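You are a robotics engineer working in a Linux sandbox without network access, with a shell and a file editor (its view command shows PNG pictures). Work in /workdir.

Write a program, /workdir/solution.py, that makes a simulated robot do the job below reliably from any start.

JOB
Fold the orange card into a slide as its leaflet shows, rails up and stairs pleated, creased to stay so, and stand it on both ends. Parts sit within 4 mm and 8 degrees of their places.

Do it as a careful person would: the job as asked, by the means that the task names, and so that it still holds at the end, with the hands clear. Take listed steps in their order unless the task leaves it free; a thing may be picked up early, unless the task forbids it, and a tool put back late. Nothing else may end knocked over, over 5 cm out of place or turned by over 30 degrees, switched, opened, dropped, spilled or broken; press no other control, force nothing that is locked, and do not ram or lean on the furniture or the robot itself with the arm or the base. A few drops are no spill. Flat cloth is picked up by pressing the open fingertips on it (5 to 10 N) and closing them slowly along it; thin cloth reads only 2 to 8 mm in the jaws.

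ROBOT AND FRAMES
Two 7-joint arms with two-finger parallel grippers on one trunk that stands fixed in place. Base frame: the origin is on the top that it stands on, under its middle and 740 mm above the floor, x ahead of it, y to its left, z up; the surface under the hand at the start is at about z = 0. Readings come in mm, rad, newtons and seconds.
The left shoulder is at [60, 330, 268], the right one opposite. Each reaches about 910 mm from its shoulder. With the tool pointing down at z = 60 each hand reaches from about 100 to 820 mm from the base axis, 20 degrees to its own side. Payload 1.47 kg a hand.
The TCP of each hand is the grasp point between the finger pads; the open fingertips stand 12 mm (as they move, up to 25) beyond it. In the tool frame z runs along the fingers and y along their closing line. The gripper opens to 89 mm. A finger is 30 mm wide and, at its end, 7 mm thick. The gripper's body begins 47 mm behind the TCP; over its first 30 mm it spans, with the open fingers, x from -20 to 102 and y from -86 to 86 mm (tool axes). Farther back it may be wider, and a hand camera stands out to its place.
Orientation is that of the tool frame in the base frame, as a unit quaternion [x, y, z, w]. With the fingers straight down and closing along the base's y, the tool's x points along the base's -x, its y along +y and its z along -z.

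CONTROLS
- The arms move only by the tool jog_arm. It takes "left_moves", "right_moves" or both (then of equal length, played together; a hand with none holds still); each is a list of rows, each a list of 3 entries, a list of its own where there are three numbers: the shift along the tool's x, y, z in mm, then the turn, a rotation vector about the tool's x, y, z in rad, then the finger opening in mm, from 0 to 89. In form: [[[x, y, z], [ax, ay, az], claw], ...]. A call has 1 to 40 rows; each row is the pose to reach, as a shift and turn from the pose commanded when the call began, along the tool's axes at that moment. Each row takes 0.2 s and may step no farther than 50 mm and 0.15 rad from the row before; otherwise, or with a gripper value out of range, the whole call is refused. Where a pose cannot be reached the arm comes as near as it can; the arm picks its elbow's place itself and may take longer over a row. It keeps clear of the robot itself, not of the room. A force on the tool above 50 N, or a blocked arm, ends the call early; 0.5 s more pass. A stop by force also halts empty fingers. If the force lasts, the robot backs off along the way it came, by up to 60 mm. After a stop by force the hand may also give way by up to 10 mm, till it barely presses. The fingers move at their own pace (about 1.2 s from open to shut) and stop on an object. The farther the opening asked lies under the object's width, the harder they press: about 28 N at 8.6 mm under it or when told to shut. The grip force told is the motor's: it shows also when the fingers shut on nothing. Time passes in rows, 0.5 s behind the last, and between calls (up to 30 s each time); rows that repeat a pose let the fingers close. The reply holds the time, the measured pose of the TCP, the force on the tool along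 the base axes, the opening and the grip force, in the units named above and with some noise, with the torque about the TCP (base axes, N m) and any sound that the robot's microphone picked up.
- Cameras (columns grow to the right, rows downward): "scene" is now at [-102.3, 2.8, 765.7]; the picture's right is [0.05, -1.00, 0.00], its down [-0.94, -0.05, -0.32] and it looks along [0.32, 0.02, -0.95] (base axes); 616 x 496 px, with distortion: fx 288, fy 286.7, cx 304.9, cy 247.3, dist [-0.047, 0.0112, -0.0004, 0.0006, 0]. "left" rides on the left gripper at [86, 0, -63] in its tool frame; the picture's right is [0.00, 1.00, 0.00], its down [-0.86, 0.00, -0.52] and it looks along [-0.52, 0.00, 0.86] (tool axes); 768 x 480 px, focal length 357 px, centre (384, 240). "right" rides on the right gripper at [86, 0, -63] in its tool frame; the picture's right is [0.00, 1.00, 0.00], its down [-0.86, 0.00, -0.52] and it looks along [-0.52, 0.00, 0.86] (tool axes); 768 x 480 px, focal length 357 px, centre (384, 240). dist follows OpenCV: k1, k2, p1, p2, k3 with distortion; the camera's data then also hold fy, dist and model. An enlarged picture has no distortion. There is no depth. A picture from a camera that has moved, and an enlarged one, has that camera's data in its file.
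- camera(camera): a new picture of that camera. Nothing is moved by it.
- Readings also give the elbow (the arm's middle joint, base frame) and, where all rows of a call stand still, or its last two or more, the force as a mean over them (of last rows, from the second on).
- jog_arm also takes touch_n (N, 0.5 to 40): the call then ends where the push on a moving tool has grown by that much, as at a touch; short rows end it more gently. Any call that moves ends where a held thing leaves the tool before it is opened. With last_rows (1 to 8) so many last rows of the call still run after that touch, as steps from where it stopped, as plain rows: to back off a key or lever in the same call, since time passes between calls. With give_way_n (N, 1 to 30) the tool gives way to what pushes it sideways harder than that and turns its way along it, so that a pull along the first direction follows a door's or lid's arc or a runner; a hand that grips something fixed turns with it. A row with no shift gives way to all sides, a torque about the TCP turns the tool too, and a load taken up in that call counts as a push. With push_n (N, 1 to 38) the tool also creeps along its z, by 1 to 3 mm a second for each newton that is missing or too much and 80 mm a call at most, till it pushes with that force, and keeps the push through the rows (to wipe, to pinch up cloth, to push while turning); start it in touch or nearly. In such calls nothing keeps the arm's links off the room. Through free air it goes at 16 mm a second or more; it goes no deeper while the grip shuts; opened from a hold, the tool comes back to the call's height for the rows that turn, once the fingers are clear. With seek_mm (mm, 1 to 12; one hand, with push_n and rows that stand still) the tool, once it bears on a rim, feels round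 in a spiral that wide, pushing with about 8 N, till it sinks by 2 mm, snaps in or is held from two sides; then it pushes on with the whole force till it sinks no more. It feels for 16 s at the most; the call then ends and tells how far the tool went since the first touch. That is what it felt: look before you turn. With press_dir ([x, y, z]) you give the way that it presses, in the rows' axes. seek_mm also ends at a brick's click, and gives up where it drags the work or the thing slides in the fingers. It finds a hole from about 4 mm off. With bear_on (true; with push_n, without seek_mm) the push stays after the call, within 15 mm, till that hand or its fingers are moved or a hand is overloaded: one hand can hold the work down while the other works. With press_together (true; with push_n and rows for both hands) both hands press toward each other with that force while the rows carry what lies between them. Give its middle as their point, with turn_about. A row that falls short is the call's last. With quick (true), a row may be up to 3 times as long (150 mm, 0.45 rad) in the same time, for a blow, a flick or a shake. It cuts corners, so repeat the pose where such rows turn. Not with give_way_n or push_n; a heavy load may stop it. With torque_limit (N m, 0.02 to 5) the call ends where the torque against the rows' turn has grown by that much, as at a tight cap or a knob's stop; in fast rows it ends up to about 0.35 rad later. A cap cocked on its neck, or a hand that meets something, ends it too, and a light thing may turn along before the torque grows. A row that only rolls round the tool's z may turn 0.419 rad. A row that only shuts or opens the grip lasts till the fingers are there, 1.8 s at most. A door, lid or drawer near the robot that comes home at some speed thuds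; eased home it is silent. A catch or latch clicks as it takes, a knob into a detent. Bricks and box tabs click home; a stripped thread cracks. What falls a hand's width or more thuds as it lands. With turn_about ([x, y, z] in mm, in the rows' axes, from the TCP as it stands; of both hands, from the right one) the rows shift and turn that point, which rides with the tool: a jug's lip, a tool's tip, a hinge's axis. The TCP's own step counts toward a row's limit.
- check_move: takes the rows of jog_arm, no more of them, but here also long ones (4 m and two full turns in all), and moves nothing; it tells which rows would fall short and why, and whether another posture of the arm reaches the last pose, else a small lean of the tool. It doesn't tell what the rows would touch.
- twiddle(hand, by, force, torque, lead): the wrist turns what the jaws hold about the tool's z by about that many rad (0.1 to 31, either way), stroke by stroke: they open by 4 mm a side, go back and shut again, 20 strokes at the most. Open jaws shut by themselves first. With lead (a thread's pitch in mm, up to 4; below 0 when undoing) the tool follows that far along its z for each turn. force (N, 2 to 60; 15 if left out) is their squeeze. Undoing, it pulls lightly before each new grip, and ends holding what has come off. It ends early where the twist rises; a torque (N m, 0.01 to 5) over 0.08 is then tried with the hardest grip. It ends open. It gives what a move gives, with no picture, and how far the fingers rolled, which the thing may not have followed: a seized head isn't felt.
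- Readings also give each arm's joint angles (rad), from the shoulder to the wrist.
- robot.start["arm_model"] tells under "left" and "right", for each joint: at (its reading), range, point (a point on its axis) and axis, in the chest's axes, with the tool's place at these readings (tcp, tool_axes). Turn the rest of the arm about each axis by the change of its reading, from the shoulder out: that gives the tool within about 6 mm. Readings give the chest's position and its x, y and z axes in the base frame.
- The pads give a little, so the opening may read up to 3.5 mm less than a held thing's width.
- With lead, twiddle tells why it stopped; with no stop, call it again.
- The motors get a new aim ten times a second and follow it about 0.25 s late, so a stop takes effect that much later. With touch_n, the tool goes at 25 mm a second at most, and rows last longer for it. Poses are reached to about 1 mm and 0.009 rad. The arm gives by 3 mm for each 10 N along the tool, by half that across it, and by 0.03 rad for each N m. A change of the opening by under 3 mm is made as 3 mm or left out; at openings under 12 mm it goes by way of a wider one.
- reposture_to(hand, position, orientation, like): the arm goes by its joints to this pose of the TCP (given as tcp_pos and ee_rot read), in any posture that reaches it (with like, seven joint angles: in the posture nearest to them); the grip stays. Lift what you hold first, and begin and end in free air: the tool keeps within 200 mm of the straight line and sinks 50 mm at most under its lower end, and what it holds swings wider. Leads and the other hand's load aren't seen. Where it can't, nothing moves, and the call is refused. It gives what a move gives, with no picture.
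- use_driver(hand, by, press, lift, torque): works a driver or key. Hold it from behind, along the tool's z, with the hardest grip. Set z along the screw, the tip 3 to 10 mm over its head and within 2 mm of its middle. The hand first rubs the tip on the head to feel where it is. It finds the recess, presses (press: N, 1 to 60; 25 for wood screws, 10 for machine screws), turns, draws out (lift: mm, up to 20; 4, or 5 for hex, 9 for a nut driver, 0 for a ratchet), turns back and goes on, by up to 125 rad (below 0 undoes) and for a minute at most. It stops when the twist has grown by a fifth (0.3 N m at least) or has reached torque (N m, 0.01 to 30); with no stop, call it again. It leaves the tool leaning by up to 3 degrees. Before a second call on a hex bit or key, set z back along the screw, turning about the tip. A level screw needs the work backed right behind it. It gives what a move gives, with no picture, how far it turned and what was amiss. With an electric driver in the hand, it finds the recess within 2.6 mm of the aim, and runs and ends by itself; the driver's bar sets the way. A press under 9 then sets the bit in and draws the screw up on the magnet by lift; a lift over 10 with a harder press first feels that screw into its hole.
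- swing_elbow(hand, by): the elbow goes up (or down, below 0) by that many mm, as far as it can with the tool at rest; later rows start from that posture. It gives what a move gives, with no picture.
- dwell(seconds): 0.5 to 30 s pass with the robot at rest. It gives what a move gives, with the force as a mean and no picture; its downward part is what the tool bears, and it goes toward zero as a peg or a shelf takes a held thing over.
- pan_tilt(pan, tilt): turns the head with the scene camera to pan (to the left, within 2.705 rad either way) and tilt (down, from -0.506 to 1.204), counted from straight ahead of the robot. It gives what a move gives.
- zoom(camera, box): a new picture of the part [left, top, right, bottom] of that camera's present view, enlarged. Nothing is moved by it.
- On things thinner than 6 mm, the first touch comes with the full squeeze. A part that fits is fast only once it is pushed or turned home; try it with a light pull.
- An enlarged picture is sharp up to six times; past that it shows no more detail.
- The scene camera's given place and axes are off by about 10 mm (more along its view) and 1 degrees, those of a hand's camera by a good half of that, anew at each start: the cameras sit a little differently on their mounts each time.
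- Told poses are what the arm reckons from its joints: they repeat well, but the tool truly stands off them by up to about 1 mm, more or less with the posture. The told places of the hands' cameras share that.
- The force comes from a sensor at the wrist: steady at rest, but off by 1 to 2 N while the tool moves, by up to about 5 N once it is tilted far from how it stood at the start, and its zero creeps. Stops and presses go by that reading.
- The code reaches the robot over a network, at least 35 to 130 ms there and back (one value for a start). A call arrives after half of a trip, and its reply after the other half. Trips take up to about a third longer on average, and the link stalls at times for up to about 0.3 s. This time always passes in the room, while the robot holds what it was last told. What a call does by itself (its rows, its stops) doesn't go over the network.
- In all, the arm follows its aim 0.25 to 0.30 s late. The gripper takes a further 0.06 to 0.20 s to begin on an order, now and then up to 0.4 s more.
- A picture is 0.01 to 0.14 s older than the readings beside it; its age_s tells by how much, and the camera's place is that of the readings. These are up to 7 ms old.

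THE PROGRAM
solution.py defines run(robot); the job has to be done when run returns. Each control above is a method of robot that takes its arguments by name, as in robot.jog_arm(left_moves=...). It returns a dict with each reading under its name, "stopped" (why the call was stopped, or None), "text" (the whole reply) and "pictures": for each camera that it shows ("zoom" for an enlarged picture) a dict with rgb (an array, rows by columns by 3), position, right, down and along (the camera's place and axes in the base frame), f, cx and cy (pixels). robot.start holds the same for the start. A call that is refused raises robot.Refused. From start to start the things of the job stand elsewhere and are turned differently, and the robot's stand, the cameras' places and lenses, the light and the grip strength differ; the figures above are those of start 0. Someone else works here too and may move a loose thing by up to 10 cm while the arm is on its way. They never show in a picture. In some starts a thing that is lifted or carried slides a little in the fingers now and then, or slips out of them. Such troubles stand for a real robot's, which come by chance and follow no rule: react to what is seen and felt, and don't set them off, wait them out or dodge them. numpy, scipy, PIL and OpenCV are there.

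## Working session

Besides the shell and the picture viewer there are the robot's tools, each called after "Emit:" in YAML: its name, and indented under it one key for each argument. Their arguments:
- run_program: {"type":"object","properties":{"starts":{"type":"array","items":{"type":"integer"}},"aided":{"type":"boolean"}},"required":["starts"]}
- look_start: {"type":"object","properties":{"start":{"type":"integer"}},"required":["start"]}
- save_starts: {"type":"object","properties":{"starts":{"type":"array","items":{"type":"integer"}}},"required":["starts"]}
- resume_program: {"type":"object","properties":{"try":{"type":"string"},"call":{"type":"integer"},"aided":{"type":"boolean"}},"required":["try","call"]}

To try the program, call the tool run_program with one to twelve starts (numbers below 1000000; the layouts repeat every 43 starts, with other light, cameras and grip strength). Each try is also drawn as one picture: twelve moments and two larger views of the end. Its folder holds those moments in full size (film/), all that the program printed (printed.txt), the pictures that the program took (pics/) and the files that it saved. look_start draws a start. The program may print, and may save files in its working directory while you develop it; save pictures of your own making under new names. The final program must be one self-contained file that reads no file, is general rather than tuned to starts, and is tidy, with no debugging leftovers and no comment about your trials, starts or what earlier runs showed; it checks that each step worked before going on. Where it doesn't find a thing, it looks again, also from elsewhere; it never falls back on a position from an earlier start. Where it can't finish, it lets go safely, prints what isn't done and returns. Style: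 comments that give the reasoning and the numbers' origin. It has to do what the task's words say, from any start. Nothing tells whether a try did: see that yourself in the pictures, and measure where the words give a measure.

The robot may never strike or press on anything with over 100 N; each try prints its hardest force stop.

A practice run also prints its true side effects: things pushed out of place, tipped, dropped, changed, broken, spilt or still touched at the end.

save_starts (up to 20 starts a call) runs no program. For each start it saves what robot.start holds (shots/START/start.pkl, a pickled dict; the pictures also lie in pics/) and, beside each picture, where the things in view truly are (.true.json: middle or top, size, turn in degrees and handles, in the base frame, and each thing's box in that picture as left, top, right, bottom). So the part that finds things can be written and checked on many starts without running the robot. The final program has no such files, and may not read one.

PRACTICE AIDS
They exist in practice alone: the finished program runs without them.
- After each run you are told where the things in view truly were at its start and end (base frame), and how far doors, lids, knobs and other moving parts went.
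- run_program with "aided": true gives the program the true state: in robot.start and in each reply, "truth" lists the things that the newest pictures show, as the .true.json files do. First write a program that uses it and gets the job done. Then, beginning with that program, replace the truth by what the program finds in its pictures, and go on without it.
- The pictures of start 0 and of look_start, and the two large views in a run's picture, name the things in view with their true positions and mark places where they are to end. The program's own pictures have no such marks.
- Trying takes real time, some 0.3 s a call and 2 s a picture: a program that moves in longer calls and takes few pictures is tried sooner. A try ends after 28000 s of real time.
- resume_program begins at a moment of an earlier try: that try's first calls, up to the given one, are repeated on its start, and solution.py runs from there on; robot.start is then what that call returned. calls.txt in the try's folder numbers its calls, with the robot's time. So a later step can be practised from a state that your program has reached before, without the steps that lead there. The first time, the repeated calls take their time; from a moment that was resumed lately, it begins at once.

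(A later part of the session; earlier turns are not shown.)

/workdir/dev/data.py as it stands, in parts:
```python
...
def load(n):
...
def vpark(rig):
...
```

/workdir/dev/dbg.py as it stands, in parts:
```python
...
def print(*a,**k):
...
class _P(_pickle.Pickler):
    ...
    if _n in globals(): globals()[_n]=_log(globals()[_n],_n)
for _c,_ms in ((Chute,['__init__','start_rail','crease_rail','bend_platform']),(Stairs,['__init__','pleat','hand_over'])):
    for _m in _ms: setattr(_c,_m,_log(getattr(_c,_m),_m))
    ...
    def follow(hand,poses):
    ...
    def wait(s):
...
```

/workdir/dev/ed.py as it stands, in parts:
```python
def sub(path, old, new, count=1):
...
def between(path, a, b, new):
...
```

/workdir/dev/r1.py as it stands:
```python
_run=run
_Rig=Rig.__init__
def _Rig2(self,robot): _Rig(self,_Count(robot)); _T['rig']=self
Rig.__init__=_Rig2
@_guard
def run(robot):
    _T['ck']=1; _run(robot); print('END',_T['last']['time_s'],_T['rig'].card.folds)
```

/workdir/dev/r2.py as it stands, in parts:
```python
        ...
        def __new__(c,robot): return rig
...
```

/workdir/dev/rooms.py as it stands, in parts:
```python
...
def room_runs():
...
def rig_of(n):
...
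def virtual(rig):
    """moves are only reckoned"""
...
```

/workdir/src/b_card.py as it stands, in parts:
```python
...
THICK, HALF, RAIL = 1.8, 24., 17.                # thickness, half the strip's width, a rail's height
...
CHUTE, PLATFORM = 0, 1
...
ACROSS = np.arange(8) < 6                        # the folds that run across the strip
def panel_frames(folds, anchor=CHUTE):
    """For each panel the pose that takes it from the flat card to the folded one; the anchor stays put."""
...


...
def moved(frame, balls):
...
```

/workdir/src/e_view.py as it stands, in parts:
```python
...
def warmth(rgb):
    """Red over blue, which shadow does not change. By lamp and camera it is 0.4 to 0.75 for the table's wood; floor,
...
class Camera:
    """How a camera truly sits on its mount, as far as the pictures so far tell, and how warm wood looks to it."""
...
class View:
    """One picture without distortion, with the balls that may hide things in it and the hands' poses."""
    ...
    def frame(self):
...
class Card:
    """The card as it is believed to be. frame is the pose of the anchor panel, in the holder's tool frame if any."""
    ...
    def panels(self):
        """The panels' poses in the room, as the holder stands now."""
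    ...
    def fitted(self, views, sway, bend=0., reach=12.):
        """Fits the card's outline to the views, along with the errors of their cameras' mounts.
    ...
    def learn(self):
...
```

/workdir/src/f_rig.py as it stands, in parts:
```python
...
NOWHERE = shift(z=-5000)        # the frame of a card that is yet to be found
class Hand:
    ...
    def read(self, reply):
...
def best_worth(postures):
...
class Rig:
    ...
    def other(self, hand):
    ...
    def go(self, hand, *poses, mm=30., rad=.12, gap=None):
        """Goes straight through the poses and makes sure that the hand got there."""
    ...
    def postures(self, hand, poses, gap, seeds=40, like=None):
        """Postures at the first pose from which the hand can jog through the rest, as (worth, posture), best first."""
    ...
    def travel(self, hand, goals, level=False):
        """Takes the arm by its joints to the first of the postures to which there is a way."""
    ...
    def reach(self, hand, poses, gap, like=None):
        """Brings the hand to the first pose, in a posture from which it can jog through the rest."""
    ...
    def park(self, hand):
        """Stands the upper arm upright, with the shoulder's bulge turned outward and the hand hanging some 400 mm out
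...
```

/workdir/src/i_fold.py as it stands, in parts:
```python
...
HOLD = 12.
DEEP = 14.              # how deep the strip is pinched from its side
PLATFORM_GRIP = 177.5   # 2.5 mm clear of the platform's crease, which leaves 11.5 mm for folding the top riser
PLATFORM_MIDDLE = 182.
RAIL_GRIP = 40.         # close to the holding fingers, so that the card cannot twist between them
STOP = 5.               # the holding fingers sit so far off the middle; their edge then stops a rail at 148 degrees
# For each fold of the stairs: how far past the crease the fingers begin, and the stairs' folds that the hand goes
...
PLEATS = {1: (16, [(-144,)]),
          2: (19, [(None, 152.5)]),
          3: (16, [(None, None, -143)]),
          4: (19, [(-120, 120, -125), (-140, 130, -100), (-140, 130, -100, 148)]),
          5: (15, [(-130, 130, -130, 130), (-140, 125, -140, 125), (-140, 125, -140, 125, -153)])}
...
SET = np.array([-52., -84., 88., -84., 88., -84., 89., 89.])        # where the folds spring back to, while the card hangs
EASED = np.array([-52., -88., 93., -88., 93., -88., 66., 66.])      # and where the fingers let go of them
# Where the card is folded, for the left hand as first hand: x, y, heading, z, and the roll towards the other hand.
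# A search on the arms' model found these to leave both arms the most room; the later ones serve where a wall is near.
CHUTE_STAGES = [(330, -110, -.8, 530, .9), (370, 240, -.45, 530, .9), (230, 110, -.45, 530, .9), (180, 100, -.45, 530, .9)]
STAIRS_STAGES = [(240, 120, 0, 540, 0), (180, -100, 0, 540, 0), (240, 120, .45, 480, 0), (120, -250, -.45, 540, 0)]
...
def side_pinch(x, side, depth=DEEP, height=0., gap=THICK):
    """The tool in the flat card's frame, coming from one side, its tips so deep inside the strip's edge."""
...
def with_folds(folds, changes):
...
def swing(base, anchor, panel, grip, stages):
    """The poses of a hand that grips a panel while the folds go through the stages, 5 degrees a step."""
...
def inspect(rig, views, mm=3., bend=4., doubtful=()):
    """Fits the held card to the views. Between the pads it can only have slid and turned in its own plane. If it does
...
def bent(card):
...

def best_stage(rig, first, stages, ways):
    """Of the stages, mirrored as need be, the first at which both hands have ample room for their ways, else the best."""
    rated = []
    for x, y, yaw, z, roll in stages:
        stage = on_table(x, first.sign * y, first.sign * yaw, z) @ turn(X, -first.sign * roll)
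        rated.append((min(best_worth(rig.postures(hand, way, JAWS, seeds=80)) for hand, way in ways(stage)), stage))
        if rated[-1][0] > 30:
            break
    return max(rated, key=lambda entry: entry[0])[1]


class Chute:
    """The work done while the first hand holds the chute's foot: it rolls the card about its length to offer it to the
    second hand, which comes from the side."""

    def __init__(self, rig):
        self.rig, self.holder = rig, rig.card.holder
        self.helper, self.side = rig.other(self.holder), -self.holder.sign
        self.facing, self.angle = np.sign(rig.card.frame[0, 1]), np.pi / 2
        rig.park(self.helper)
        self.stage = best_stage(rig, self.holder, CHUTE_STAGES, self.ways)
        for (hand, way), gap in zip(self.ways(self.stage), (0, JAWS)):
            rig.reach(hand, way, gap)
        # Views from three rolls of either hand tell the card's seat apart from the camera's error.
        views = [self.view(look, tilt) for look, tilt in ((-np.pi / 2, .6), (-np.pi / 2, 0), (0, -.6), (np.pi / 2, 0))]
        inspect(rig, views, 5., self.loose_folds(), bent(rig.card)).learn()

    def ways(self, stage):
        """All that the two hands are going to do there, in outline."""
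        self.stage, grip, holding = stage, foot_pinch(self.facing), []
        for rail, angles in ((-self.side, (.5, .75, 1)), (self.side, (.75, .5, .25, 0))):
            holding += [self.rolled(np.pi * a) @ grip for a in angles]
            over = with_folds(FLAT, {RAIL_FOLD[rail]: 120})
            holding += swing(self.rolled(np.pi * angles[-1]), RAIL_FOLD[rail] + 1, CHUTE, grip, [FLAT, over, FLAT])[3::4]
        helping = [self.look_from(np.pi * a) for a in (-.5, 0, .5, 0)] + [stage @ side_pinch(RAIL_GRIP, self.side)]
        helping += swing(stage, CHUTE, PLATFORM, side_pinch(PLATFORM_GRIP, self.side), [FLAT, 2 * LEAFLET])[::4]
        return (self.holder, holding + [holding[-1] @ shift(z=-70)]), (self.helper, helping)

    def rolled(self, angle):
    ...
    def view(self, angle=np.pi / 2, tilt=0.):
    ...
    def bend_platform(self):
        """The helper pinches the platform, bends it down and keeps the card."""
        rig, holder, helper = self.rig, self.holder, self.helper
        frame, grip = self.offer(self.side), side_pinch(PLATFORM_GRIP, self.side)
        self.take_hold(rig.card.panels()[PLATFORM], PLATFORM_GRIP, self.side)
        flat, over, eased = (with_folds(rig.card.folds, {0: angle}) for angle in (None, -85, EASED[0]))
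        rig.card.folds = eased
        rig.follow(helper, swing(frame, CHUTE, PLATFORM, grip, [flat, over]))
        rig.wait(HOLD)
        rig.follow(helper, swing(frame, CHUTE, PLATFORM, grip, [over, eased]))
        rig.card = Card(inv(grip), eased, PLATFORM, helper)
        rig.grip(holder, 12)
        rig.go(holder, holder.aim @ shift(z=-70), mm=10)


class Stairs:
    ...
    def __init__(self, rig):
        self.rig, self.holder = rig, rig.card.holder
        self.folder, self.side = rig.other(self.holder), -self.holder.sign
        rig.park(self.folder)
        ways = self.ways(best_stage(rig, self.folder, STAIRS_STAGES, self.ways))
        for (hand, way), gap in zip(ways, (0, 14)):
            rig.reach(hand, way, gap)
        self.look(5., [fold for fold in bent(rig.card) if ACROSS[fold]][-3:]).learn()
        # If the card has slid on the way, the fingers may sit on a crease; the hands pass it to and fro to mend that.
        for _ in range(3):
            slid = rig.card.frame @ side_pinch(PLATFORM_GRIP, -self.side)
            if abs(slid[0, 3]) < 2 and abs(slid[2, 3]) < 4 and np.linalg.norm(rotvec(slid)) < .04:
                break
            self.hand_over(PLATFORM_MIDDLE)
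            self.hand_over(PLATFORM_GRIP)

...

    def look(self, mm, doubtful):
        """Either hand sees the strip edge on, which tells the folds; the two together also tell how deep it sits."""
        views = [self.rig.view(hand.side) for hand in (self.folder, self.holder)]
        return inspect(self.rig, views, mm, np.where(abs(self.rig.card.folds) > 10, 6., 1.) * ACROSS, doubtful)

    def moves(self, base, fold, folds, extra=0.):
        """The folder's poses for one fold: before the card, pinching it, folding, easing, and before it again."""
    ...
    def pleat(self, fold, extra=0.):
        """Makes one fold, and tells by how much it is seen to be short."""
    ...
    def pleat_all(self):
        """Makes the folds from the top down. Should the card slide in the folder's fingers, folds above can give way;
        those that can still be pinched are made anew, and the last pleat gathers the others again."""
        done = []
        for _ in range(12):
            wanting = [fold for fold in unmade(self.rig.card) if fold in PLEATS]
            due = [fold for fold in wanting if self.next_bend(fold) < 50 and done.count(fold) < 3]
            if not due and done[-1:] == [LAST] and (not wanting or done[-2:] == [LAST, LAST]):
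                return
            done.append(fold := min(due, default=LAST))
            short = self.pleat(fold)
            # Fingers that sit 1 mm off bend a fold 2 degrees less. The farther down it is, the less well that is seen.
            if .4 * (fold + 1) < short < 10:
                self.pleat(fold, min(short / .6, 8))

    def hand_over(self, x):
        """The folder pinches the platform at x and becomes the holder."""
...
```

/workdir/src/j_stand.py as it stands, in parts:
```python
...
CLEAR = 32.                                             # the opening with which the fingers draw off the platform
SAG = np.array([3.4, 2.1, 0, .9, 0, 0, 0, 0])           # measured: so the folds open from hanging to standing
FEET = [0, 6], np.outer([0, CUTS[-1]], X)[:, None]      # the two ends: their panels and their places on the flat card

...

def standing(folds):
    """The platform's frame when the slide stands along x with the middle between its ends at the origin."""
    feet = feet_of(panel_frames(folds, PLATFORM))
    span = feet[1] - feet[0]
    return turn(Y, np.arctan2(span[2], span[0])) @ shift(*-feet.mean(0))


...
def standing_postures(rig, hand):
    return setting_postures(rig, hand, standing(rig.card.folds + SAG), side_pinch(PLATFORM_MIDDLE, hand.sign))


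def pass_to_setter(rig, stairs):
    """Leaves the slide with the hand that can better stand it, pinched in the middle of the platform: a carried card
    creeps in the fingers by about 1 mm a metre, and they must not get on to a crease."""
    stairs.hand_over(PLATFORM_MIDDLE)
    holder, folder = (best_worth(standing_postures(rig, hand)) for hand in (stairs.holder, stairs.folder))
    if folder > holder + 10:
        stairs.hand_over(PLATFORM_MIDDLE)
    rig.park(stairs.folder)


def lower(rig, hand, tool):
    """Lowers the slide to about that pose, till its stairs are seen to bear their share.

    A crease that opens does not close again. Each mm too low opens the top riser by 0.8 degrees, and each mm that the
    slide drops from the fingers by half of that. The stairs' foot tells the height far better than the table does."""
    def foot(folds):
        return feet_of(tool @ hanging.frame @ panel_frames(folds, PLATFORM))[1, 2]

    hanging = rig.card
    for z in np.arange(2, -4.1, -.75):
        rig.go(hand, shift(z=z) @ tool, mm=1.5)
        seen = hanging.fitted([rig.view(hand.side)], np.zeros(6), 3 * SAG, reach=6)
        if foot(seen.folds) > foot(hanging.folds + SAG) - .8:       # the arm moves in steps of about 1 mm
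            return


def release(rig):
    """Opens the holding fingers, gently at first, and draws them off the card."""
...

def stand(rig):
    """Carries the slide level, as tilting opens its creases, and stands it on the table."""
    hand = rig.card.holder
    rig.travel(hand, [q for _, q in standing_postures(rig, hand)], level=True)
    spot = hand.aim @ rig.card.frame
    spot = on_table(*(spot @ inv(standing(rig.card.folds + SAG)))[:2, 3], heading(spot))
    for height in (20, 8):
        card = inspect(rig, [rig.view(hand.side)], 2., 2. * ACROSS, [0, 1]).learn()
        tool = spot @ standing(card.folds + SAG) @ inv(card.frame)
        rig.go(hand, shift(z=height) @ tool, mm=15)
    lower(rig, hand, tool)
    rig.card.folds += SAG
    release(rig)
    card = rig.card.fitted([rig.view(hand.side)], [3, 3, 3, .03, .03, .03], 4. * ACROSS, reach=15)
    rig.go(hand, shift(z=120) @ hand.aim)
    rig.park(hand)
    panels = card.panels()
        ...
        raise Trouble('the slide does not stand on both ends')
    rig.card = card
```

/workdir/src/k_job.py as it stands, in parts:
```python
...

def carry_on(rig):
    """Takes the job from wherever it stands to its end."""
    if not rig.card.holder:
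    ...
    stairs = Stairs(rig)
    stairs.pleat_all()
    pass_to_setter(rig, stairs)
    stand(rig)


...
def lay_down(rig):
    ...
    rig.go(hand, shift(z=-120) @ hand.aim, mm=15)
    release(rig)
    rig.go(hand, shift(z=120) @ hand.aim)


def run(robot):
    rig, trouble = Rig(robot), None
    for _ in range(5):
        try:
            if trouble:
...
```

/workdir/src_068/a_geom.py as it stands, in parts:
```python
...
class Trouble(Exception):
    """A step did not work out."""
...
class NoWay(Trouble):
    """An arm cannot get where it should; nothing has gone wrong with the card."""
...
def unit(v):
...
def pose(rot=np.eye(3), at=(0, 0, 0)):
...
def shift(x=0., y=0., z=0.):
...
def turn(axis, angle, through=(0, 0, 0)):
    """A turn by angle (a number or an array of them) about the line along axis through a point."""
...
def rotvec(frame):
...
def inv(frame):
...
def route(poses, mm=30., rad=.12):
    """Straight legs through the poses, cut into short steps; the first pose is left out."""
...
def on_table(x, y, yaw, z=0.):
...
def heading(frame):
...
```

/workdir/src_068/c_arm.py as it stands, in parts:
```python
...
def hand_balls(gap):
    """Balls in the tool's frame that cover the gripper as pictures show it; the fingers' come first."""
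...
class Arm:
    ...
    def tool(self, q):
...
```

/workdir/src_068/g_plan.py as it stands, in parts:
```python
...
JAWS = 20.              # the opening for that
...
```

```bash
cd /workdir && cat > dev/post.py <<'E'
# offline fits of a clean run's last hand pictures:  post.py run_dir [count]
exec(open('/workdir/dev/data.py').read())
MOUNT=pose(np.c_[[0,1,0],unit([-.857,0,-.515]),unit([-.515,0,.857])],(86,0,-63))
class H: pass
for run in sys.argv[1:]:
    fs=sorted(f for f in glob.glob(run+'/pics/*.json') if 'scene' not in f)
    side=fs[-1][:-5].split('_')[-1]
    k=max(i for i,f in enumerate(fs) if side not in f)
    fs=[f for f in fs[k-1:-1] if side in f]
    cam=Camera(6,.6); cam.wood=.55; hand=H(); views=[]
    card=Card(inv(side_pinch(PLATFORM_MIDDLE,1 if side=='left' else -1)),SET,PLATFORM,hand)
    print(run,side)
    for i,f in enumerate(fs):
        p=json.load(open(f)); p['rgb']=np.array(Image.open(f[:-5]+'.png').convert('RGB'))
        v=View(p,cam,np.zeros((0,4)),{}); tool=v.told@inv(MOUNT); v.hands={hand:tool}; v.balls=moved(tool,hand_balls(2))
        if i==0:
            cam.wood=np.percentile(v.warmth[v.warmth>1.],50)-.85
            card=card.fitted([v],[1,1,.5,.01,.01,.02],3*ACROSS,20).learn(); cam.cover=Camera(.3,.05).cover
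        c=card.fitted([v],[4,4,.5,.01,.01,.04],3*ACROSS,16); card=c
        seat=c.frame@side_pinch(PLATFORM_MIDDLE,1 if side=='left' else -1)
        print('  ',os.path.basename(f)[:3],'z %.1f'%tool[2,3],'match %.2f'%c.match,c.folds[:5].round(1),seat[:3,3].round(1),np.degrees(rotvec(seat)).round(1))
E
OMP_NUM_THREADS=1 python3 dev/post.py runs/076_start{86,90,95,101,105}
```

```text
runs/076_start86 left
   414 z 539.3 match 0.99 [-48.4 -85.5  88.9 -83.1  88.1] [0.4 0.1 0.2] [ 0.2 -0.4 -0.2]
   429 z 207.6 match 1.00 [-48.5 -84.3  88.6 -82.6  87.8] [-0.   0.1  1.6] [ 0.3 -0.4 -0.2]
   432 z 107.3 match 0.84 [-48.6 -84.1  88.3 -82.1  87.4] [-0.1  0.1  1.6] [ 0.1 -0.4 -0.3]
   435 z 89.7 match 0.82 [-46.  -84.   88.  -81.8  88. ] [-0.2  0.1  1.8] [ 0.1 -0.4 -0.4]
   437 z 88.6 match 0.84 [-45.5 -83.4  88.2 -81.2  87.9] [-0.1  0.1  1.7] [ 0.2 -0.5 -0.3]
   439 z 88.7 match 0.82 [-45.6 -83.3  88.1 -81.   87.8] [-0.2  0.1  1.8] [ 0.2 -0.5 -0.3]
   441 z 87.6 match 0.84 [-45.1 -82.5  88.1 -80.9  87.9] [-0.   0.1  1.7] [ 0.1 -0.5 -0.3]
runs/076_start90 left
   357 z 538.4 match 1.00 [-48.2 -85.1  88.  -83.3  87.6] [ 0.6  0.3 -0.1] [ 0.4 -0.8 -0.2]
   372 z 207.9 match 0.96 [-48.3 -84.1  87.7 -83.1  87.3] [1.8 0.3 0.1] [ 0.5 -0.9 -0.2]
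   374 z 107.8 match 1.00 [-48.2 -84.   87.5 -83.   87.2] [1.7 0.3 0.2] [ 0.4 -0.8 -0.2]
   377 z 90.7 match 1.00 [-46.  -83.7  87.5 -83.3  87.4] [ 1.9  0.3 -0. ] [ 0.5 -0.9 -0.2]
   379 z 89.7 match 1.00 [-45.4 -82.9  87.5 -82.9  87.5] [1.9 0.3 0. ] [ 0.5 -0.9 -0.2]
   381 z 89.7 match 1.00 [-45.4 -82.8  87.3 -82.9  87.5] [1.8 0.3 0. ] [ 0.5 -0.9 -0.2]
   383 z 88.7 match 1.00 [-44.9 -82.1  87.4 -82.5  87.6] [ 1.9  0.3 -0. ] [ 0.5 -0.9 -0.2]
runs/076_start95 right
   342 z 538.3 match 1.00 [-50.8 -85.5  88.5 -83.2  86.2] [ 0.2 -0.2 -0.1] [-0.2 -0.1  0.3]
   353 z 211.6 match 0.98 [-50.9 -84.8  88.3 -82.9  85.7] [ 0.2 -0.3 -0.2] [-0.4 -0.   0.4]
   355 z 111.4 match 0.95 [-50.8 -85.1  88.3 -82.6  85.8] [ 0.4 -0.3 -0.1] [-0.4 -0.   0.4]
   358 z 93.1 match 0.96 [-47.8 -84.8  88.4 -83.2  86.2] [ 0.5 -0.4 -0.5] [-0.5 -0.2  0.4]
   360 z 92.4 match 0.95 [-47.3 -84.4  88.5 -83.2  86.4] [ 0.6 -0.4 -0.5] [-0.5 -0.1  0.4]
   362 z 92.4 match 0.96 [-47.2 -84.1  87.9 -82.7  86.3] [ 0.3 -0.4 -0.2] [-0.4  0.1  0.5]
   364 z 91.1 match 0.95 [-46.8 -83.3  88.1 -82.4  86.2] [ 0.4 -0.4 -0.1] [-0.3  0.1  0.6]
   366 z 90.3 match 0.96 [-46.5 -82.6  88.5 -82.2  86.1] [ 0.5 -0.5 -0.3] [-0.4 -0.   0.7]
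runs/076_start101 left
   494 z 537.9 match 0.97 [-50.9 -85.8  86.6 -83.3  87.2] [ 0.5 -0.1 -0.1] [-0.1 -0.2 -0. ]
   504 z 211.9 match 1.00 [-49.8 -84.8  86.5 -83.1  86.6] [ 2.5 -0.   0.4] [ 0.1 -0.3 -0.2]
   506 z 110.7 match 1.00 [-49.8 -84.6  86.3 -83.   86.4] [ 2.5 -0.1  0.6] [ 0.1 -0.2 -0.3]
   509 z 93.4 match 0.97 [-47.4 -84.5  86.5 -83.4  86.3] [2.7 0.  0.3] [ 0.2 -0.4 -0.3]
   511 z 92.3 match 0.96 [-47.  -84.2  87.  -83.4  86.4] [ 3.   0.1 -0. ] [ 0.2 -0.5 -0.3]
   513 z 92.3 match 0.98 [-46.9 -84.2  87.  -83.4  86.5] [2.9 0.1 0.1] [ 0.2 -0.4 -0.3]
   516 z 91.3 match 0.96 [-46.4 -83.3  87.1 -83.   86.2] [2.9 0.1 0.2] [ 0.2 -0.4 -0.3]
runs/076_start105 right
   370 z 538.9 match 1.00 [-49.8 -86.1  88.1 -83.7  86.3] [ 0.5 -0.1 -0.1] [-0.2 -0.5 -0.1]
   388 z 211.9 match 0.98 [-37.8 -83.9  87.  -83.   86.1] [ 5.9 -0.2  2. ] [-0.3  4.7  0.2]
   390 z 101.5 match 1.00 [-37.4 -83.7  87.1 -82.6  85.9] [ 5.8 -0.2  2.2] [-0.2  4.9  0.6]
   393 z 82.7 match 0.99 [-35.3 -83.7  87.5 -83.1  86.2] [ 6.3 -0.5  1.7] [-0.2  4.6  0.8]
   395 z 81.5 match 1.00 [-35.2 -83.2  87.7 -82.9  86.4] [ 6.5 -0.6  1.5] [-0.3  4.5  1. ]
   397 z 81.5 match 0.99 [-35.4 -83.1  87.8 -83.1  86.5] [ 6.5 -0.7  1.5] [-0.3  4.5  1.1]
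   399 z 80.5 match 1.00 [-34.9 -82.4  87.9 -82.8  86.5] [ 6.5 -0.7  1.4] [-0.3  4.5  1.1]
   402 z 79.5 match 0.98 [-34.5 -81.6  87.9 -82.3  86.4] [ 6.5 -0.7  1.5] [-0.3  4.5  1.2]
```

```bash
cd /workdir && cat dev/ed.py && cat > /tmp/e1.py <<'E'
exec(open('/workdir/dev/ed.py').read())
f='src/i_fold.py'
sub(f,"""PLATFORM_GRIP = 177.5   # 2.5 mm clear of the platform's crease, which leaves 11.5 mm for folding the top riser
""","""PLATFORM_GRIP = 177.    # 2 mm clear of the platform's crease; the top riser needs 11 of the other 12 mm to fold fully
""")
between(f,"def best_stage(rig, first, stages, ways):","class Chute:",'''def usable_stages(rig, first, stages, ways):
    """Yields the stages, mirrored as need be, and places round them: first where both hands have ample room for their
    ways, then the tight ones, best first."""
    nearby = np.tile(stages, (4, 1)) + rig.random.uniform(-1, 1, (4 * len(stages), 5)) * (100, 150, .4, 40, 0)
    tight = []
    for x, y, yaw, z, roll in [*stages, *nearby]:
        stage = on_table(x, first.sign * y, first.sign * yaw, z) @ turn(X, -first.sign * roll)
        worth = min(best_worth(rig.postures(hand, way, gap, seeds=80)) for hand, way, gap in ways(stage))
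        if worth > 30:
            yield stage
        elif worth > -np.inf:
            tight.append((worth, stage))
    yield from (stage for _, stage in sorted(tight, key=lambda entry: -entry[0]))


def take_stage(rig, first, stages, ways):
    """Brings the holding hand, and then the free one, to the start of its way at a stage."""
    free = rig.other(rig.card.holder)
    rig.park(free)
    for stage in itertools.islice(usable_stages(rig, first, stages, ways), 4):
        with suppress(NoWay):
            for hand, way, gap in ways(stage):
                rig.reach(hand, way, gap if hand is free else 0)
            return
        rig.park(free)
    raise NoWay('the hands find no place to work together')


''')
sub(f,"""        rig.park(self.helper)
        self.stage = best_stage(rig, self.holder, CHUTE_STAGES, self.ways)
        for (hand, way), gap in zip(self.ways(self.stage), (0, JAWS)):
            rig.reach(hand, way, gap)
""","""        self.stage = None
        take_stage(rig, self.holder, CHUTE_STAGES, self.ways)
""")
sub(f,"""        return (self.holder, holding + [holding[-1] @ shift(z=-70)]), (self.helper, helping)
""","""        return (self.holder, holding + [holding[-1] @ shift(z=-70)], JAWS), (self.helper, helping, JAWS)
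""")
sub(f,'''        """All that the two hands are going to do there, in outline."""''','''        """Takes that stage, and gives for each hand the outline of all that it will do there and its opening."""''')
between(f,"        rig.park(self.folder)\n        ways = self.ways(","    def look(self, mm, doubtful):",'''        take_stage(rig, self.folder, STAIRS_STAGES, self.ways)
        self.look(5., [fold for fold in bent(rig.card) if ACROSS[fold]][-3:]).learn()
        self.reseat(1.3)

    def ways(self, stage):
        """The folder needs a posture that serves for all folds, which roll it by 265 degrees."""
        pleating = []
        for fold in PLEATS:
            before, _, folding, _, after = self.moves(stage, fold, with_folds(EASED, dict.fromkeys(range(fold, 6), 0)))
            pleating += [before, *folding[::6], folding[-1], after]
        before, _, pressing, _ = self.pressing(stage, EASED)
        return (self.holder, [stage @ inv(self.rig.card.frame)], JAWS), (self.folder, pleating + [before, pressing[-1]], JAWS)

    def reseat(self, mm):
        """A card that has slid in the fingers has them on a crease or in a fold's way. The hands pass it to and fro till
        it sits right to so many mm."""
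        for _ in range(3):
            slid = self.rig.card.frame @ side_pinch(PLATFORM_GRIP, -self.side)
            if abs(slid[0, 3]) < mm and abs(slid[2, 3]) < 4 and np.linalg.norm(rotvec(slid)) < .04:
                return
            self.hand_over(PLATFORM_MIDDLE)
            self.hand_over(PLATFORM_GRIP)

''')
sub(f,"""            if .4 * (fold + 1) < short < 10:
                self.pleat(fold, min(short / .6, 8))
""","""            if .4 * fold < short < 10:
                if fold == 1:
                    self.reseat(.5)
                self.pleat(fold, min(short / .6, 8))

    def pressing(self, base, folds):
        \"\"\"The folder's poses for closing the platform's fold again, with its upper finger on a rail's edge: before the
        card, astride the rail with 8 mm to spare, pressing, and easing off.\"\"\"
        spare, bearing = (side_pinch(110, self.side, 10, RAIL + mm - JAWS / 2, JAWS) for mm in (8, 0))
        over, eased = (with_folds(folds, {0: angle}) for angle in (PLATFORM_BEND + 3, EASED[0]))
        start, end = (base @ panel_frames(stage, PLATFORM)[CHUTE] @ spare for stage in (folds, eased))
        easing = swing(base, PLATFORM, CHUTE, bearing, [over, eased]) + route([end, end @ shift(z=-45)], mm=10)
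        return start @ shift(z=-45), start, swing(base, PLATFORM, CHUTE, bearing, [folds, over]), easing

    def mend_platform(self):
        \"\"\"The platform's fold opens if the fingers have sat on its crease or the card has been tipped or has fallen.\"\"\"
        rig, folder = self.rig, self.folder
        for _ in range(2):
            if -rig.card.folds[0] > STANDS[0]:
                return
            before, astride_rail, pressing, easing = self.pressing(rig.card.panels()[PLATFORM], rig.card.folds)
            rig.go(folder, before, gap=JAWS)
            rig.go(folder, astride_rail, mm=12)
            rig.follow(folder, pressing)
            rig.wait(HOLD)
            rig.follow(folder, easing)
            rig.card.folds[0] = SET[0]
            self.look(1., [0])
""")
sub(f,"for angle in (None, -85, EASED[0]))","for angle in (None, PLATFORM_BEND, EASED[0]))")
sub(f,"""RAIL_GRIP = 40. ""","""PLATFORM_BEND = -86.    # stands at -48, within 8 degrees of the leaflet; a flatter slide would load its top riser more
RAIL_GRIP = 40. """)
sub(f,"""EASED = np.array([-52., -88.,""","""EASED = np.array([-53., -88.,""")
sub(f,"""# Where the card is folded, for""","""STANDS = np.array([48., 83.3])      # so far platform and top riser stay folded under the standing slide's weight
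# Where the card is folded, for""")

f='src/j_stand.py'
sub(f,"""SAG = np.array([3.4, 2.1, 0, .9, 0, 0, 0, 0])           # measured: so the folds open from hanging to standing
""","")
sub(f,'''def standing(folds):''','''def settled(folds):
    """The folds once the slide bears its own weight. By its lever the middle riser gives 0.43 as much as the top one."""
    platform, riser = np.maximum(-folds[:2] - STANDS, 0)
    return folds + [platform, riser, 0, .43 * riser, 0, 0, 0, 0]


def standing(folds):''')
sub(f,"standing(rig.card.folds + SAG), side_pinch","standing(settled(rig.card.folds)), side_pinch")
sub(f,"""    stairs.hand_over(PLATFORM_MIDDLE)
    holder, folder = (best_worth(standing_postures(rig, hand)) for hand in (stairs.holder, stairs.folder))
    if folder > holder + 10:
        stairs.hand_over(PLATFORM_MIDDLE)
""","""    stairs.hand_over(PLATFORM_MIDDLE)
    holder, folder = (best_worth(standing_postures(rig, hand)) for hand in (stairs.holder, stairs.folder))
    if folder > holder + 10 or -rig.card.folds[0] < STANDS[0]:
        stairs.hand_over(PLATFORM_MIDDLE)
        stairs.mend_platform()
        if holder > folder + 10:
            stairs.hand_over(PLATFORM_MIDDLE)
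""")
sub(f,"""    hanging = rig.card
    for z in np.arange(2, -4.1, -.75):
        rig.go(hand, shift(z=z) @ tool, mm=1.5)
        seen = hanging.fitted([rig.view(hand.side)], np.zeros(6), 3 * SAG, reach=6)
        if foot(seen.folds) > foot(hanging.folds + SAG) - .8:       # the arm moves in steps of about 1 mm
            return
""","""    hanging = rig.card
    # The arm moves in steps of about 1 mm, and less than half of that cannot be told from the pictures' noise.
    enough = max(foot(settled(hanging.folds)) - .8, foot(hanging.folds) + .5)
    for z in np.arange(2, -4.1, -.75):
        rig.go(hand, shift(z=z) @ tool, mm=1.5)
        seen = hanging.fitted([rig.view(hand.side)], np.zeros(6), np.array([10, 6, 0, 2.6, 0, 0, 0, 0]), reach=6)
        if foot(seen.folds) > enough:
            return
""")
between(f,"def stand(rig):","    release(rig)\n    card = rig.card.fitted",'''def stand(rig, exacting):
    """Carries the slide level, as tilting opens its creases, and stands it on the table. If exacting, a slide whose
    folds have opened on the way all the same is not put down."""
    hand = rig.card.holder
    rig.travel(hand, [q for _, q in standing_postures(rig, hand)], level=True)
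    above = hand.aim
    spot = above @ rig.card.frame @ inv(standing(settled(rig.card.folds)))
    spot = on_table(*spot[:2, 3], heading(spot))
    for height in (20, 8):
        card = inspect(rig, [rig.view(hand.side)], 2., 2. * ACROSS, [0, 1]).learn()
        if exacting and (-card.folds[:2] < STANDS - (3, .3)).any():
            rig.go(hand, above, mm=15)
            raise Trouble('the folds have opened on the way')
        tool = spot @ standing(settled(card.folds)) @ inv(card.frame)
        rig.go(hand, shift(z=height) @ tool, mm=15)
    lower(rig, hand, tool)
    rig.card.folds = settled(rig.card.folds)
''')
f='src/k_job.py'
sub(f,"def carry_on(rig):","def carry_on(rig, exacting):")
sub(f,"    stand(rig)\n","    stand(rig, exacting)\n")
sub(f,"    for _ in range(5):\n","    for attempt in range(6):\n")
sub(f,"            carry_on(rig)\n","            carry_on(rig, exacting=attempt < 3)\n")
E
python3 /tmp/e1.py; grep -n "^JAWS" src/*.py; grep -n SAG src/*.py; dev/mk2.sh dev/dbg.py dev/r1.py
```

```text
def sub(path, old, new, count=1):
    path='/workdir/src/'+path if '/' not in path else path
    s=open(path).read()
    assert s.count(old)>=1, (path, old[:70])
    assert count==0 or s.count(old)==1, ('not unique', path, old[:70])
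    open(path,'w').write(s.replace(old,new))
def between(path, a, b, new):
    path='/workdir/src/'+path if '/' not in path else path
    s=open(path).read(); i=s.index(a); j=s.index(b,i) if b else len(s)
    open(path,'w').write(s[:i]+new+s[j:])
src/g_plan.py:8:JAWS = 20.              # the opening for that
built 2008
```

```bash
cd /workdir && cat > /tmp/e2.py <<'E'
exec(open('/workdir/dev/ed.py').read())
f='src/j_stand.py'
sub(f,"""    if folder > holder + 10 or -rig.card.folds[0] < STANDS[0]:
        stairs.hand_over(PLATFORM_MIDDLE)
        stairs.mend_platform()
        if holder > folder + 10:
            stairs.hand_over(PLATFORM_MIDDLE)
""","""    if folder > holder + 10:
        stairs.hand_over(PLATFORM_MIDDLE)
""")
f='src/i_fold.py'
sub(f,"side_pinch(110, self.side, 10, RAIL + mm - JAWS / 2, JAWS)","side_pinch(110, self.side, 10, RAIL + mm - ASTRIDE_RAIL / 2, ASTRIDE_RAIL)")
sub(f,"""            if -rig.card.folds[0] > STANDS[0]:
                return
            before, astride_rail, pressing, easing = self.pressing(rig.card.panels()[PLATFORM], rig.card.folds)
            rig.go(folder, before, gap=JAWS)
            rig.go(folder, astride_rail, mm=12)
""","""            if -rig.card.folds[0] > STANDS[0] - 1:
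                return
            self.reseat(1.3)
            before, start, pressing, easing = self.pressing(rig.card.panels()[PLATFORM], rig.card.folds)
            rig.go(folder, before, gap=ASTRIDE_RAIL)
            rig.go(folder, start, mm=12)
""")
sub(f,"""STOP = 5. ""","""ASTRIDE_RAIL = RAIL + 2 * 8
STOP = 5. """)
sub(f,"STANDS = np.array([48., 83.3])      #","STANDS = np.array([47.8, 83.3])     #")
f='src/k_job.py'
sub(f,"    stairs.pleat_all()\n","    stairs.pleat_all()\n    stairs.mend_platform()\n")
E
python3 /tmp/e2.py; sed -i "s/\['__init__','pleat','hand_over'\]/['__init__','pleat','hand_over','mend_platform']/" dev/dbg.py; dev/mk2.sh dev/dbg.py dev/r1.py
cat > /tmp/t2.py <<'E'
exec(open('/workdir/dev/rooms.py').read())
for n in sorted(room_runs()):
    rig=rig_of(n); virtual(rig); out=[]
    for holder in rig.hands:
        rig.card=Card(NOWHERE); vpark(rig); holder.gap=0
        rig.card=Card(inv(side_pinch(PLATFORM_MIDDLE,holder.sign)),SET,PLATFORM,holder)
        s=object.__new__(Stairs); s.rig,s.holder,s.folder,s.side=rig,holder,rig.other(holder),-holder.sign
        t=time.process_time()
        try: take_stage(rig,s.folder,STAIRS_STAGES,s.ways); r=(holder.at@rig.card.frame)[:3,3].round()
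        except Trouble as e: r=e
        out.append((str(r),round(time.process_time()-t,1)))
    print(n,out,flush=True)
E
time OMP_NUM_THREADS=1 timeout 560 python3 /tmp/t2.py 2>&1 | tail -40
```

```text
built 2008
0 [('[ 240. -120.  540.]', 1.4), ('[240. 120. 540.]', 1.2)]
1 [('[ 240. -120.  540.]', 1.3), ('[240. 120. 540.]', 1.2)]
2 [('[ 240. -120.  540.]', 1.3), ('[240. 120. 540.]', 1.4)]
3 [('[ 240. -120.  540.]', 1.2), ('[240. 120. 540.]', 1.2)]
4 [('[120. 250. 540.]', 2.6), ('[240. 120. 540.]', 2.6)]
6 [('[ 240. -120.  540.]', 1.0), ('[240. 120. 540.]', 1.2)]
7 [('[ 240. -120.  540.]', 1.3), ('[240. 120. 540.]', 1.6)]
8 [('[180. 100. 540.]', 1.6), ('[ 180. -100.  540.]', 1.6)]
9 [('[ 240. -120.  540.]', 1.3), ('[240. 120. 540.]', 1.0)]
10 [('[ 240. -120.  540.]', 1.4), ('[240. 120. 540.]', 1.3)]
11 [('[ 240. -120.  540.]', 1.1), ('[240. 120. 540.]', 1.5)]
12 [('[ 240. -120.  540.]', 1.0), ('[240. 120. 540.]', 1.2)]
13 [('[180. 100. 540.]', 1.5), ('[ 180. -100.  540.]', 1.8)]
14 [('[ 240. -120.  540.]', 1.2), ('[240. 120. 540.]', 1.1)]
15 [('[ 240. -120.  540.]', 1.2), ('[240. 120. 540.]', 1.2)]
16 [('[180. 100. 540.]', 2.0), ('[ 180. -100.  540.]', 1.8)]
17 [('[ 240. -120.  540.]', 1.1), ('[240. 120. 540.]', 1.2)]
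18 [('[ 240. -120.  540.]', 1.2), ('[240. 120. 540.]', 0.9)]
19 [('[ 240. -120.  540.]', 1.0), ('[240. 120. 540.]', 1.3)]
20 [('[ 240. -120.  540.]', 1.1), ('[240. 120. 540.]', 1.6)]
21 [('[ 240. -120.  540.]', 1.0), ('[240. 120. 540.]', 1.8)]
22 [('[ 240. -120.  540.]', 1.3), ('[240. 120. 540.]', 0.8)]
23 [('[ 240. -120.  540.]', 0.9), ('[240. 120. 540.]', 1.3)]
24 [('[ 240. -120.  540.]', 1.2), ('[240. 120. 540.]', 1.2)]
25 [('[ 240. -120.  540.]', 1.3), ('[240. 120. 540.]', 1.0)]
26 [('[ 240. -120.  540.]', 0.9), ('[240. 120. 540.]', 0.9)]
27 [('[ 240. -120.  540.]', 1.4), ('[240. 120. 540.]', 1.2)]
28 [('[ 240. -120.  540.]', 1.3), ('[240. 120. 540.]', 1.3)]
29 [('[ 240. -120.  540.]', 1.1), ('[240. 120. 540.]', 1.1)]
30 [('[120. 250. 540.]', 3.9), ('[240. 120. 540.]', 2.3)]
31 [('[ 240. -120.  540.]', 1.0), ('[240. 120. 540.]', 0.9)]
real	1m27.873s
user	1m22.751s
sys	0m3.601s
```

Emit:
run_program:
  starts: [86,105,116,90]
  aided: true

```text
start 86: the program ran to its end; ended at 657 s after 337 calls; force stops 0; side effects: none; picture: runs/077_start86/film.png
truly, at the start (base frame, mm): orange card slide middle [161.0, -23.0, 1.0], turned -69.0 degrees; slide leaflet middle [401.0, 15.0, 133.0], turned -84.0 degrees; orange card slide bottom riser middle [252.0, -255.0, 1.0], turned to -0.0 degrees (shut -94.0, open 0.0); orange card slide lower tread middle [242.0, -229.0, 1.0], turned to -0.0 degrees (shut 94.0, open 0.0); orange card slide middle riser middle [232.0, -203.0, 1.0], turned to -0.0 degrees (shut -94.0, open 0.0); orange card slide upper tread middle [221.0, -177.0, 1.0], turned to -0.0 degrees (shut 94.0, open 0.0); orange card slide far rail middle [191.0, -12.0, 1.0], turned to 0.0 degrees (shut 92.0, open 0.0);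 orange card slide top riser middle [211.0, -151.0, 1.0], turned to -0.0 degrees (shut -94.0, open 0.0); orange card slide platform middle [198.0, -118.0, 1.0], turned to -0.0 degrees (shut -42.0, open 0.0); orange card slide near rail middle [131.0, -35.0, 1.0], turned to 0.0 degrees (shut 92.0, open 0.0)
truly, at the end (base frame, mm): orange card slide middle [357.0, -339.0, 48.0], turned -173.0 degrees; water chute middle [438.0, -667.0, 48.0], turned -90.0 degrees; orange card slide far rail middle [365.0, -362.0, 56.0], turned to 87.7 degrees (shut 92.0, open 0.0); orange card slide platform middle [272.0, -349.0, 92.0], turned to -47.5 degrees (shut -42.0, open 0.0); beaded lane line middle [375.0, -675.0, 23.0], turned -90.0 degrees; wooden parts holder middle [410.0, -675.0, 44.0], turned -90.0 degrees
truly, parts that move: orange card slide bottom riser turns from -94 (shut) to 0 (open) degrees: -0 at the start, -140 to 1.1 on the way, -83.4 at the end; orange card slide lower tread turns from 94 (shut) to 0 (open) degrees: -0 at the start, -0.2 to 149.4 on the way, 88 at the end; orange card slide middle riser turns from -94 (shut) to 0 (open) degrees: -0 at the start, -140 to 2.4 on the way, -83.2 at the end; orange card slide upper tread turns from 94 (shut) to 0 (open) degrees: -0 at the start, -4.6 to 153.3 on the way, 87.8 at the end; orange card slide far rail turns from 92 (shut) to 0 (open) degrees: 0 at the start, -1.4 to 147.2 on the way, 87.7 at the end; orange card slide top riser turns from -94 (shut) to 0 (open) degrees: -0 at the start, -140 to -0 on the way, -82.9 at the end; orange card slide platform turns from -42 (shut) to 0 (open) degrees: -0 at the start, -86.6 to -0 on the way, -47.5 at the end; orange card slide near rail turns from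 92 (shut) to 0 (open) degrees: 0 at the start, -0.2 to 147.9 on the way, 88.1 at the end

start 105: the program ran to its end; ended at 881 s after 416 calls; force stops 0; side effects: none; picture: runs/077_start105/film.png
truly, at the start (base frame, mm): orange card slide middle [54.0, -143.0, 1.0], turned 70.0 degrees
truly, at the end (base frame, mm): orange card slide middle [-103.0, -332.0, 48.0], turned -102.0 degrees
truly, parts that move: orange card slide far rail turns from 92 (shut) to 0 (open) degrees: 0 at the start, -0.1 to 153.5 on the way, 91.5 at the end; orange card slide near rail turns from 92 (shut) to 0 (open) degrees: 0 at the start, 0 to 159.9 on the way, 95.5 at the end; orange card slide platform turns from -42 (shut) to 0 (open) degrees: -0 at the start, -85.7 to -0 on the way, -48.3 at the end; orange card slide top riser turns from -94 (shut) to 0 (open) degrees: -0 at the start, -140 to -0 on the way, -82.9 at the end; orange card slide upper tread turns from 94 (shut) to 0 (open) degrees: -0 at the start, -4.8 to 153.5 on the way, 88 at the end; orange card slide middle riser turns from -94 (shut) to 0 (open) degrees: -0 at the start, -140 to 0.8 on the way, -83.1 at the end; orange card slide lower tread turns from 94 (shut) to 0 (open) degrees: -0 at the start, -26.8 to 151.7 on the way, 89.5 at the end; orange card slide bottom riser turns from -94 (shut) to 0 (open) degrees: -0 at the start, -140 to 0.4 on the way, -83.4 at the end

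start 116: the program ran to its end; ended at 848 s after 380 calls; force stops 0; side effects: none; picture: runs/077_start116/film.png
truly, at the start (base frame, mm): orange card slide middle [222.0, 311.0, 1.0], turned 52.0 degrees; slide leaflet middle [352.0, 52.0, 133.0], turned -155.0 degrees; orange card slide bottom riser middle [375.0, 509.0, 1.0], turned to -0.0 degrees (shut -94.0, open 0.0); orange card slide lower tread middle [358.0, 487.0, 1.0], turned to -0.0 degrees (shut 94.0, open 0.0); orange card slide middle riser middle [341.0, 465.0, 1.0], turned to -0.0 degrees (shut -94.0, open 0.0); orange card slide upper tread middle [323.0, 443.0, 1.0], turned to -0.0 degrees (shut 94.0, open 0.0); orange card slide top riser middle [306.0, 421.0, 1.0], turned to -0.0 degrees (shut -94.0, open 0.0); orange card slide platform middle [284.0, 392.0, 1.0], turned to -0.0 degrees (shut -42.0, open 0.0); orange card slide near rail middle [248.0, 292.0, 1.0], turned to 0.0 degrees (shut 92.0, open 0.0); orange card slide far rail middle [197.0, 332.0, 1.0], turned to 0.0 degrees (shut 92.0, open 0.0)
truly, at the end (base frame, mm): orange card slide middle [415.0, 368.0, 48.0], turned 37.0 degrees; orange card slide platform middle [483.0, 420.0, 91.0], turned to -47.5 degrees (shut -42.0, open 0.0); orange card slide top riser middle [500.0, 433.0, 72.0], turned to -82.3 degrees (shut -94.0, open 0.0); orange card slide upper tread middle [510.0, 441.0, 57.0], turned to 88.7 degrees (shut 94.0, open 0.0); orange card slide middle riser middle [521.0, 449.0, 42.0], turned to -83.0 degrees (shut -94.0, open 0.0); orange card slide far rail middle [397.0, 384.0, 55.0], turned to 87.5 degrees (shut 92.0, open 0.0); orange card slide lower tread middle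 [533.0, 458.0, 28.0], turned to 87.9 degrees (shut 94.0, open 0.0); orange card slide near rail middle [427.0, 346.0, 55.0], turned to 86.9 degrees (shut 92.0, open 0.0); orange card slide bottom riser middle [545.0, 468.0, 14.0], turned to -83.4 degrees (shut -94.0, open 0.0)
truly, parts that move: orange card slide bottom riser turns from -94 (shut) to 0 (open) degrees: -0 at the start, -140 to 0.2 on the way, -83.4 at the end; orange card slide lower tread turns from 94 (shut) to 0 (open) degrees: -0 at the start, -0.2 to 148.9 on the way, 87.9 at the end; orange card slide middle riser turns from -94 (shut) to 0 (open) degrees: -0 at the start, -140 to 0.9 on the way, -83 at the end; orange card slide upper tread turns from 94 (shut) to 0 (open) degrees: -0 at the start, -4.4 to 154.5 on the way, 88.7 at the end; orange card slide top riser turns from -94 (shut) to 0 (open) degrees: -0 at the start, -139.5 to 0.2 on the way, -82.3 at the end; orange card slide platform turns from -42 (shut) to 0 (open) degrees: -0 at the start, -86.6 to 0.1 on the way, -47.5 at the end; orange card slide near rail turns from 92 (shut) to 0 (open) degrees: 0 at the start, -0.3 to 145.8 on the way, 86.9 at the end; orange card slide far rail turns from 92 (shut) to 0 (open) degrees: 0 at the start, -0.4 to 146.9 on the way, 87.5 at the end

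start 90: the program ran to its end; ended at 1033 s after 469 calls; force stops 0; side effects: none; picture: runs/077_start90/film.png
truly, at the start (base frame, mm): orange card slide middle [221.0, 336.0, 1.0], turned 11.0 degrees; slide leaflet middle [274.0, -44.0, 133.0], turned -133.0 degrees; orange card slide far rail middle [216.0, 368.0, 1.0], turned to 0.0 degrees (shut 92.0, open 0.0)
truly, at the end (base frame, mm): orange card slide middle [364.0, 494.0, 47.0], turned 66.0 degrees; orange card slide platform middle [399.0, 574.0, 88.0], turned to -46.5 degrees (shut -42.0, open 0.0); orange card slide top riser middle [407.0, 593.0, 70.0], turned to -81.9 degrees (shut -94.0, open 0.0); orange card slide upper tread middle [413.0, 605.0, 55.0], turned to 90.1 degrees (shut 94.0, open 0.0); orange card slide near rail middle [384.0, 481.0, 54.0], turned to 88.5 degrees (shut 92.0, open 0.0); orange card slide far rail middle [340.0, 500.0, 54.0], turned to 87.0 degrees (shut 92.0, open 0.0); orange card slide middle riser middle [419.0, 619.0, 40.0], turned to -82.4 degrees (shut -94.0, open 0.0); orange card slide lower tread middle [425.0, 632.0, 27.0], turned to 88.2 degrees (shut 94.0, open 0.0); orange card slide bottom riser middle [432.0, 647.0, 14.0], turned to -83.4 degrees (shut -94.0, open 0.0)
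truly, parts that move: orange card slide far rail turns from 92 (shut) to 0 (open) degrees: 0 at the start, 0 to 146.2 on the way, 87 at the end; orange card slide middle riser turns from -94 (shut) to 0 (open) degrees: -0 at the start, -140 to 0.5 on the way, -82.4 at the end; orange card slide lower tread turns from 94 (shut) to 0 (open) degrees: -0 at the start, -38.6 to 149.5 on the way, 88.2 at the end; orange card slide upper tread turns from 94 (shut) to 0 (open) degrees: -0 at the start, -3.9 to 153.3 on the way, 90.1 at the end; orange card slide bottom riser turns from -94 (shut) to 0 (open) degrees: -0 at the start, -140 to 1.5 on the way, -83.4 at the end; orange card slide top riser turns from -94 (shut) to 0 (open) degrees: -0 at the start, -140 to -0 on the way, -81.9 at the end; orange card slide platform turns from -42 (shut) to 0 (open) degrees: -0 at the start, -85.8 to 0.2 on the way, -46.5 at the end; orange card slide near rail turns from 92 (shut) to 0 (open) degrees: 0 at the start, 0 to 148.3 on the way, 88.5 at the end
```

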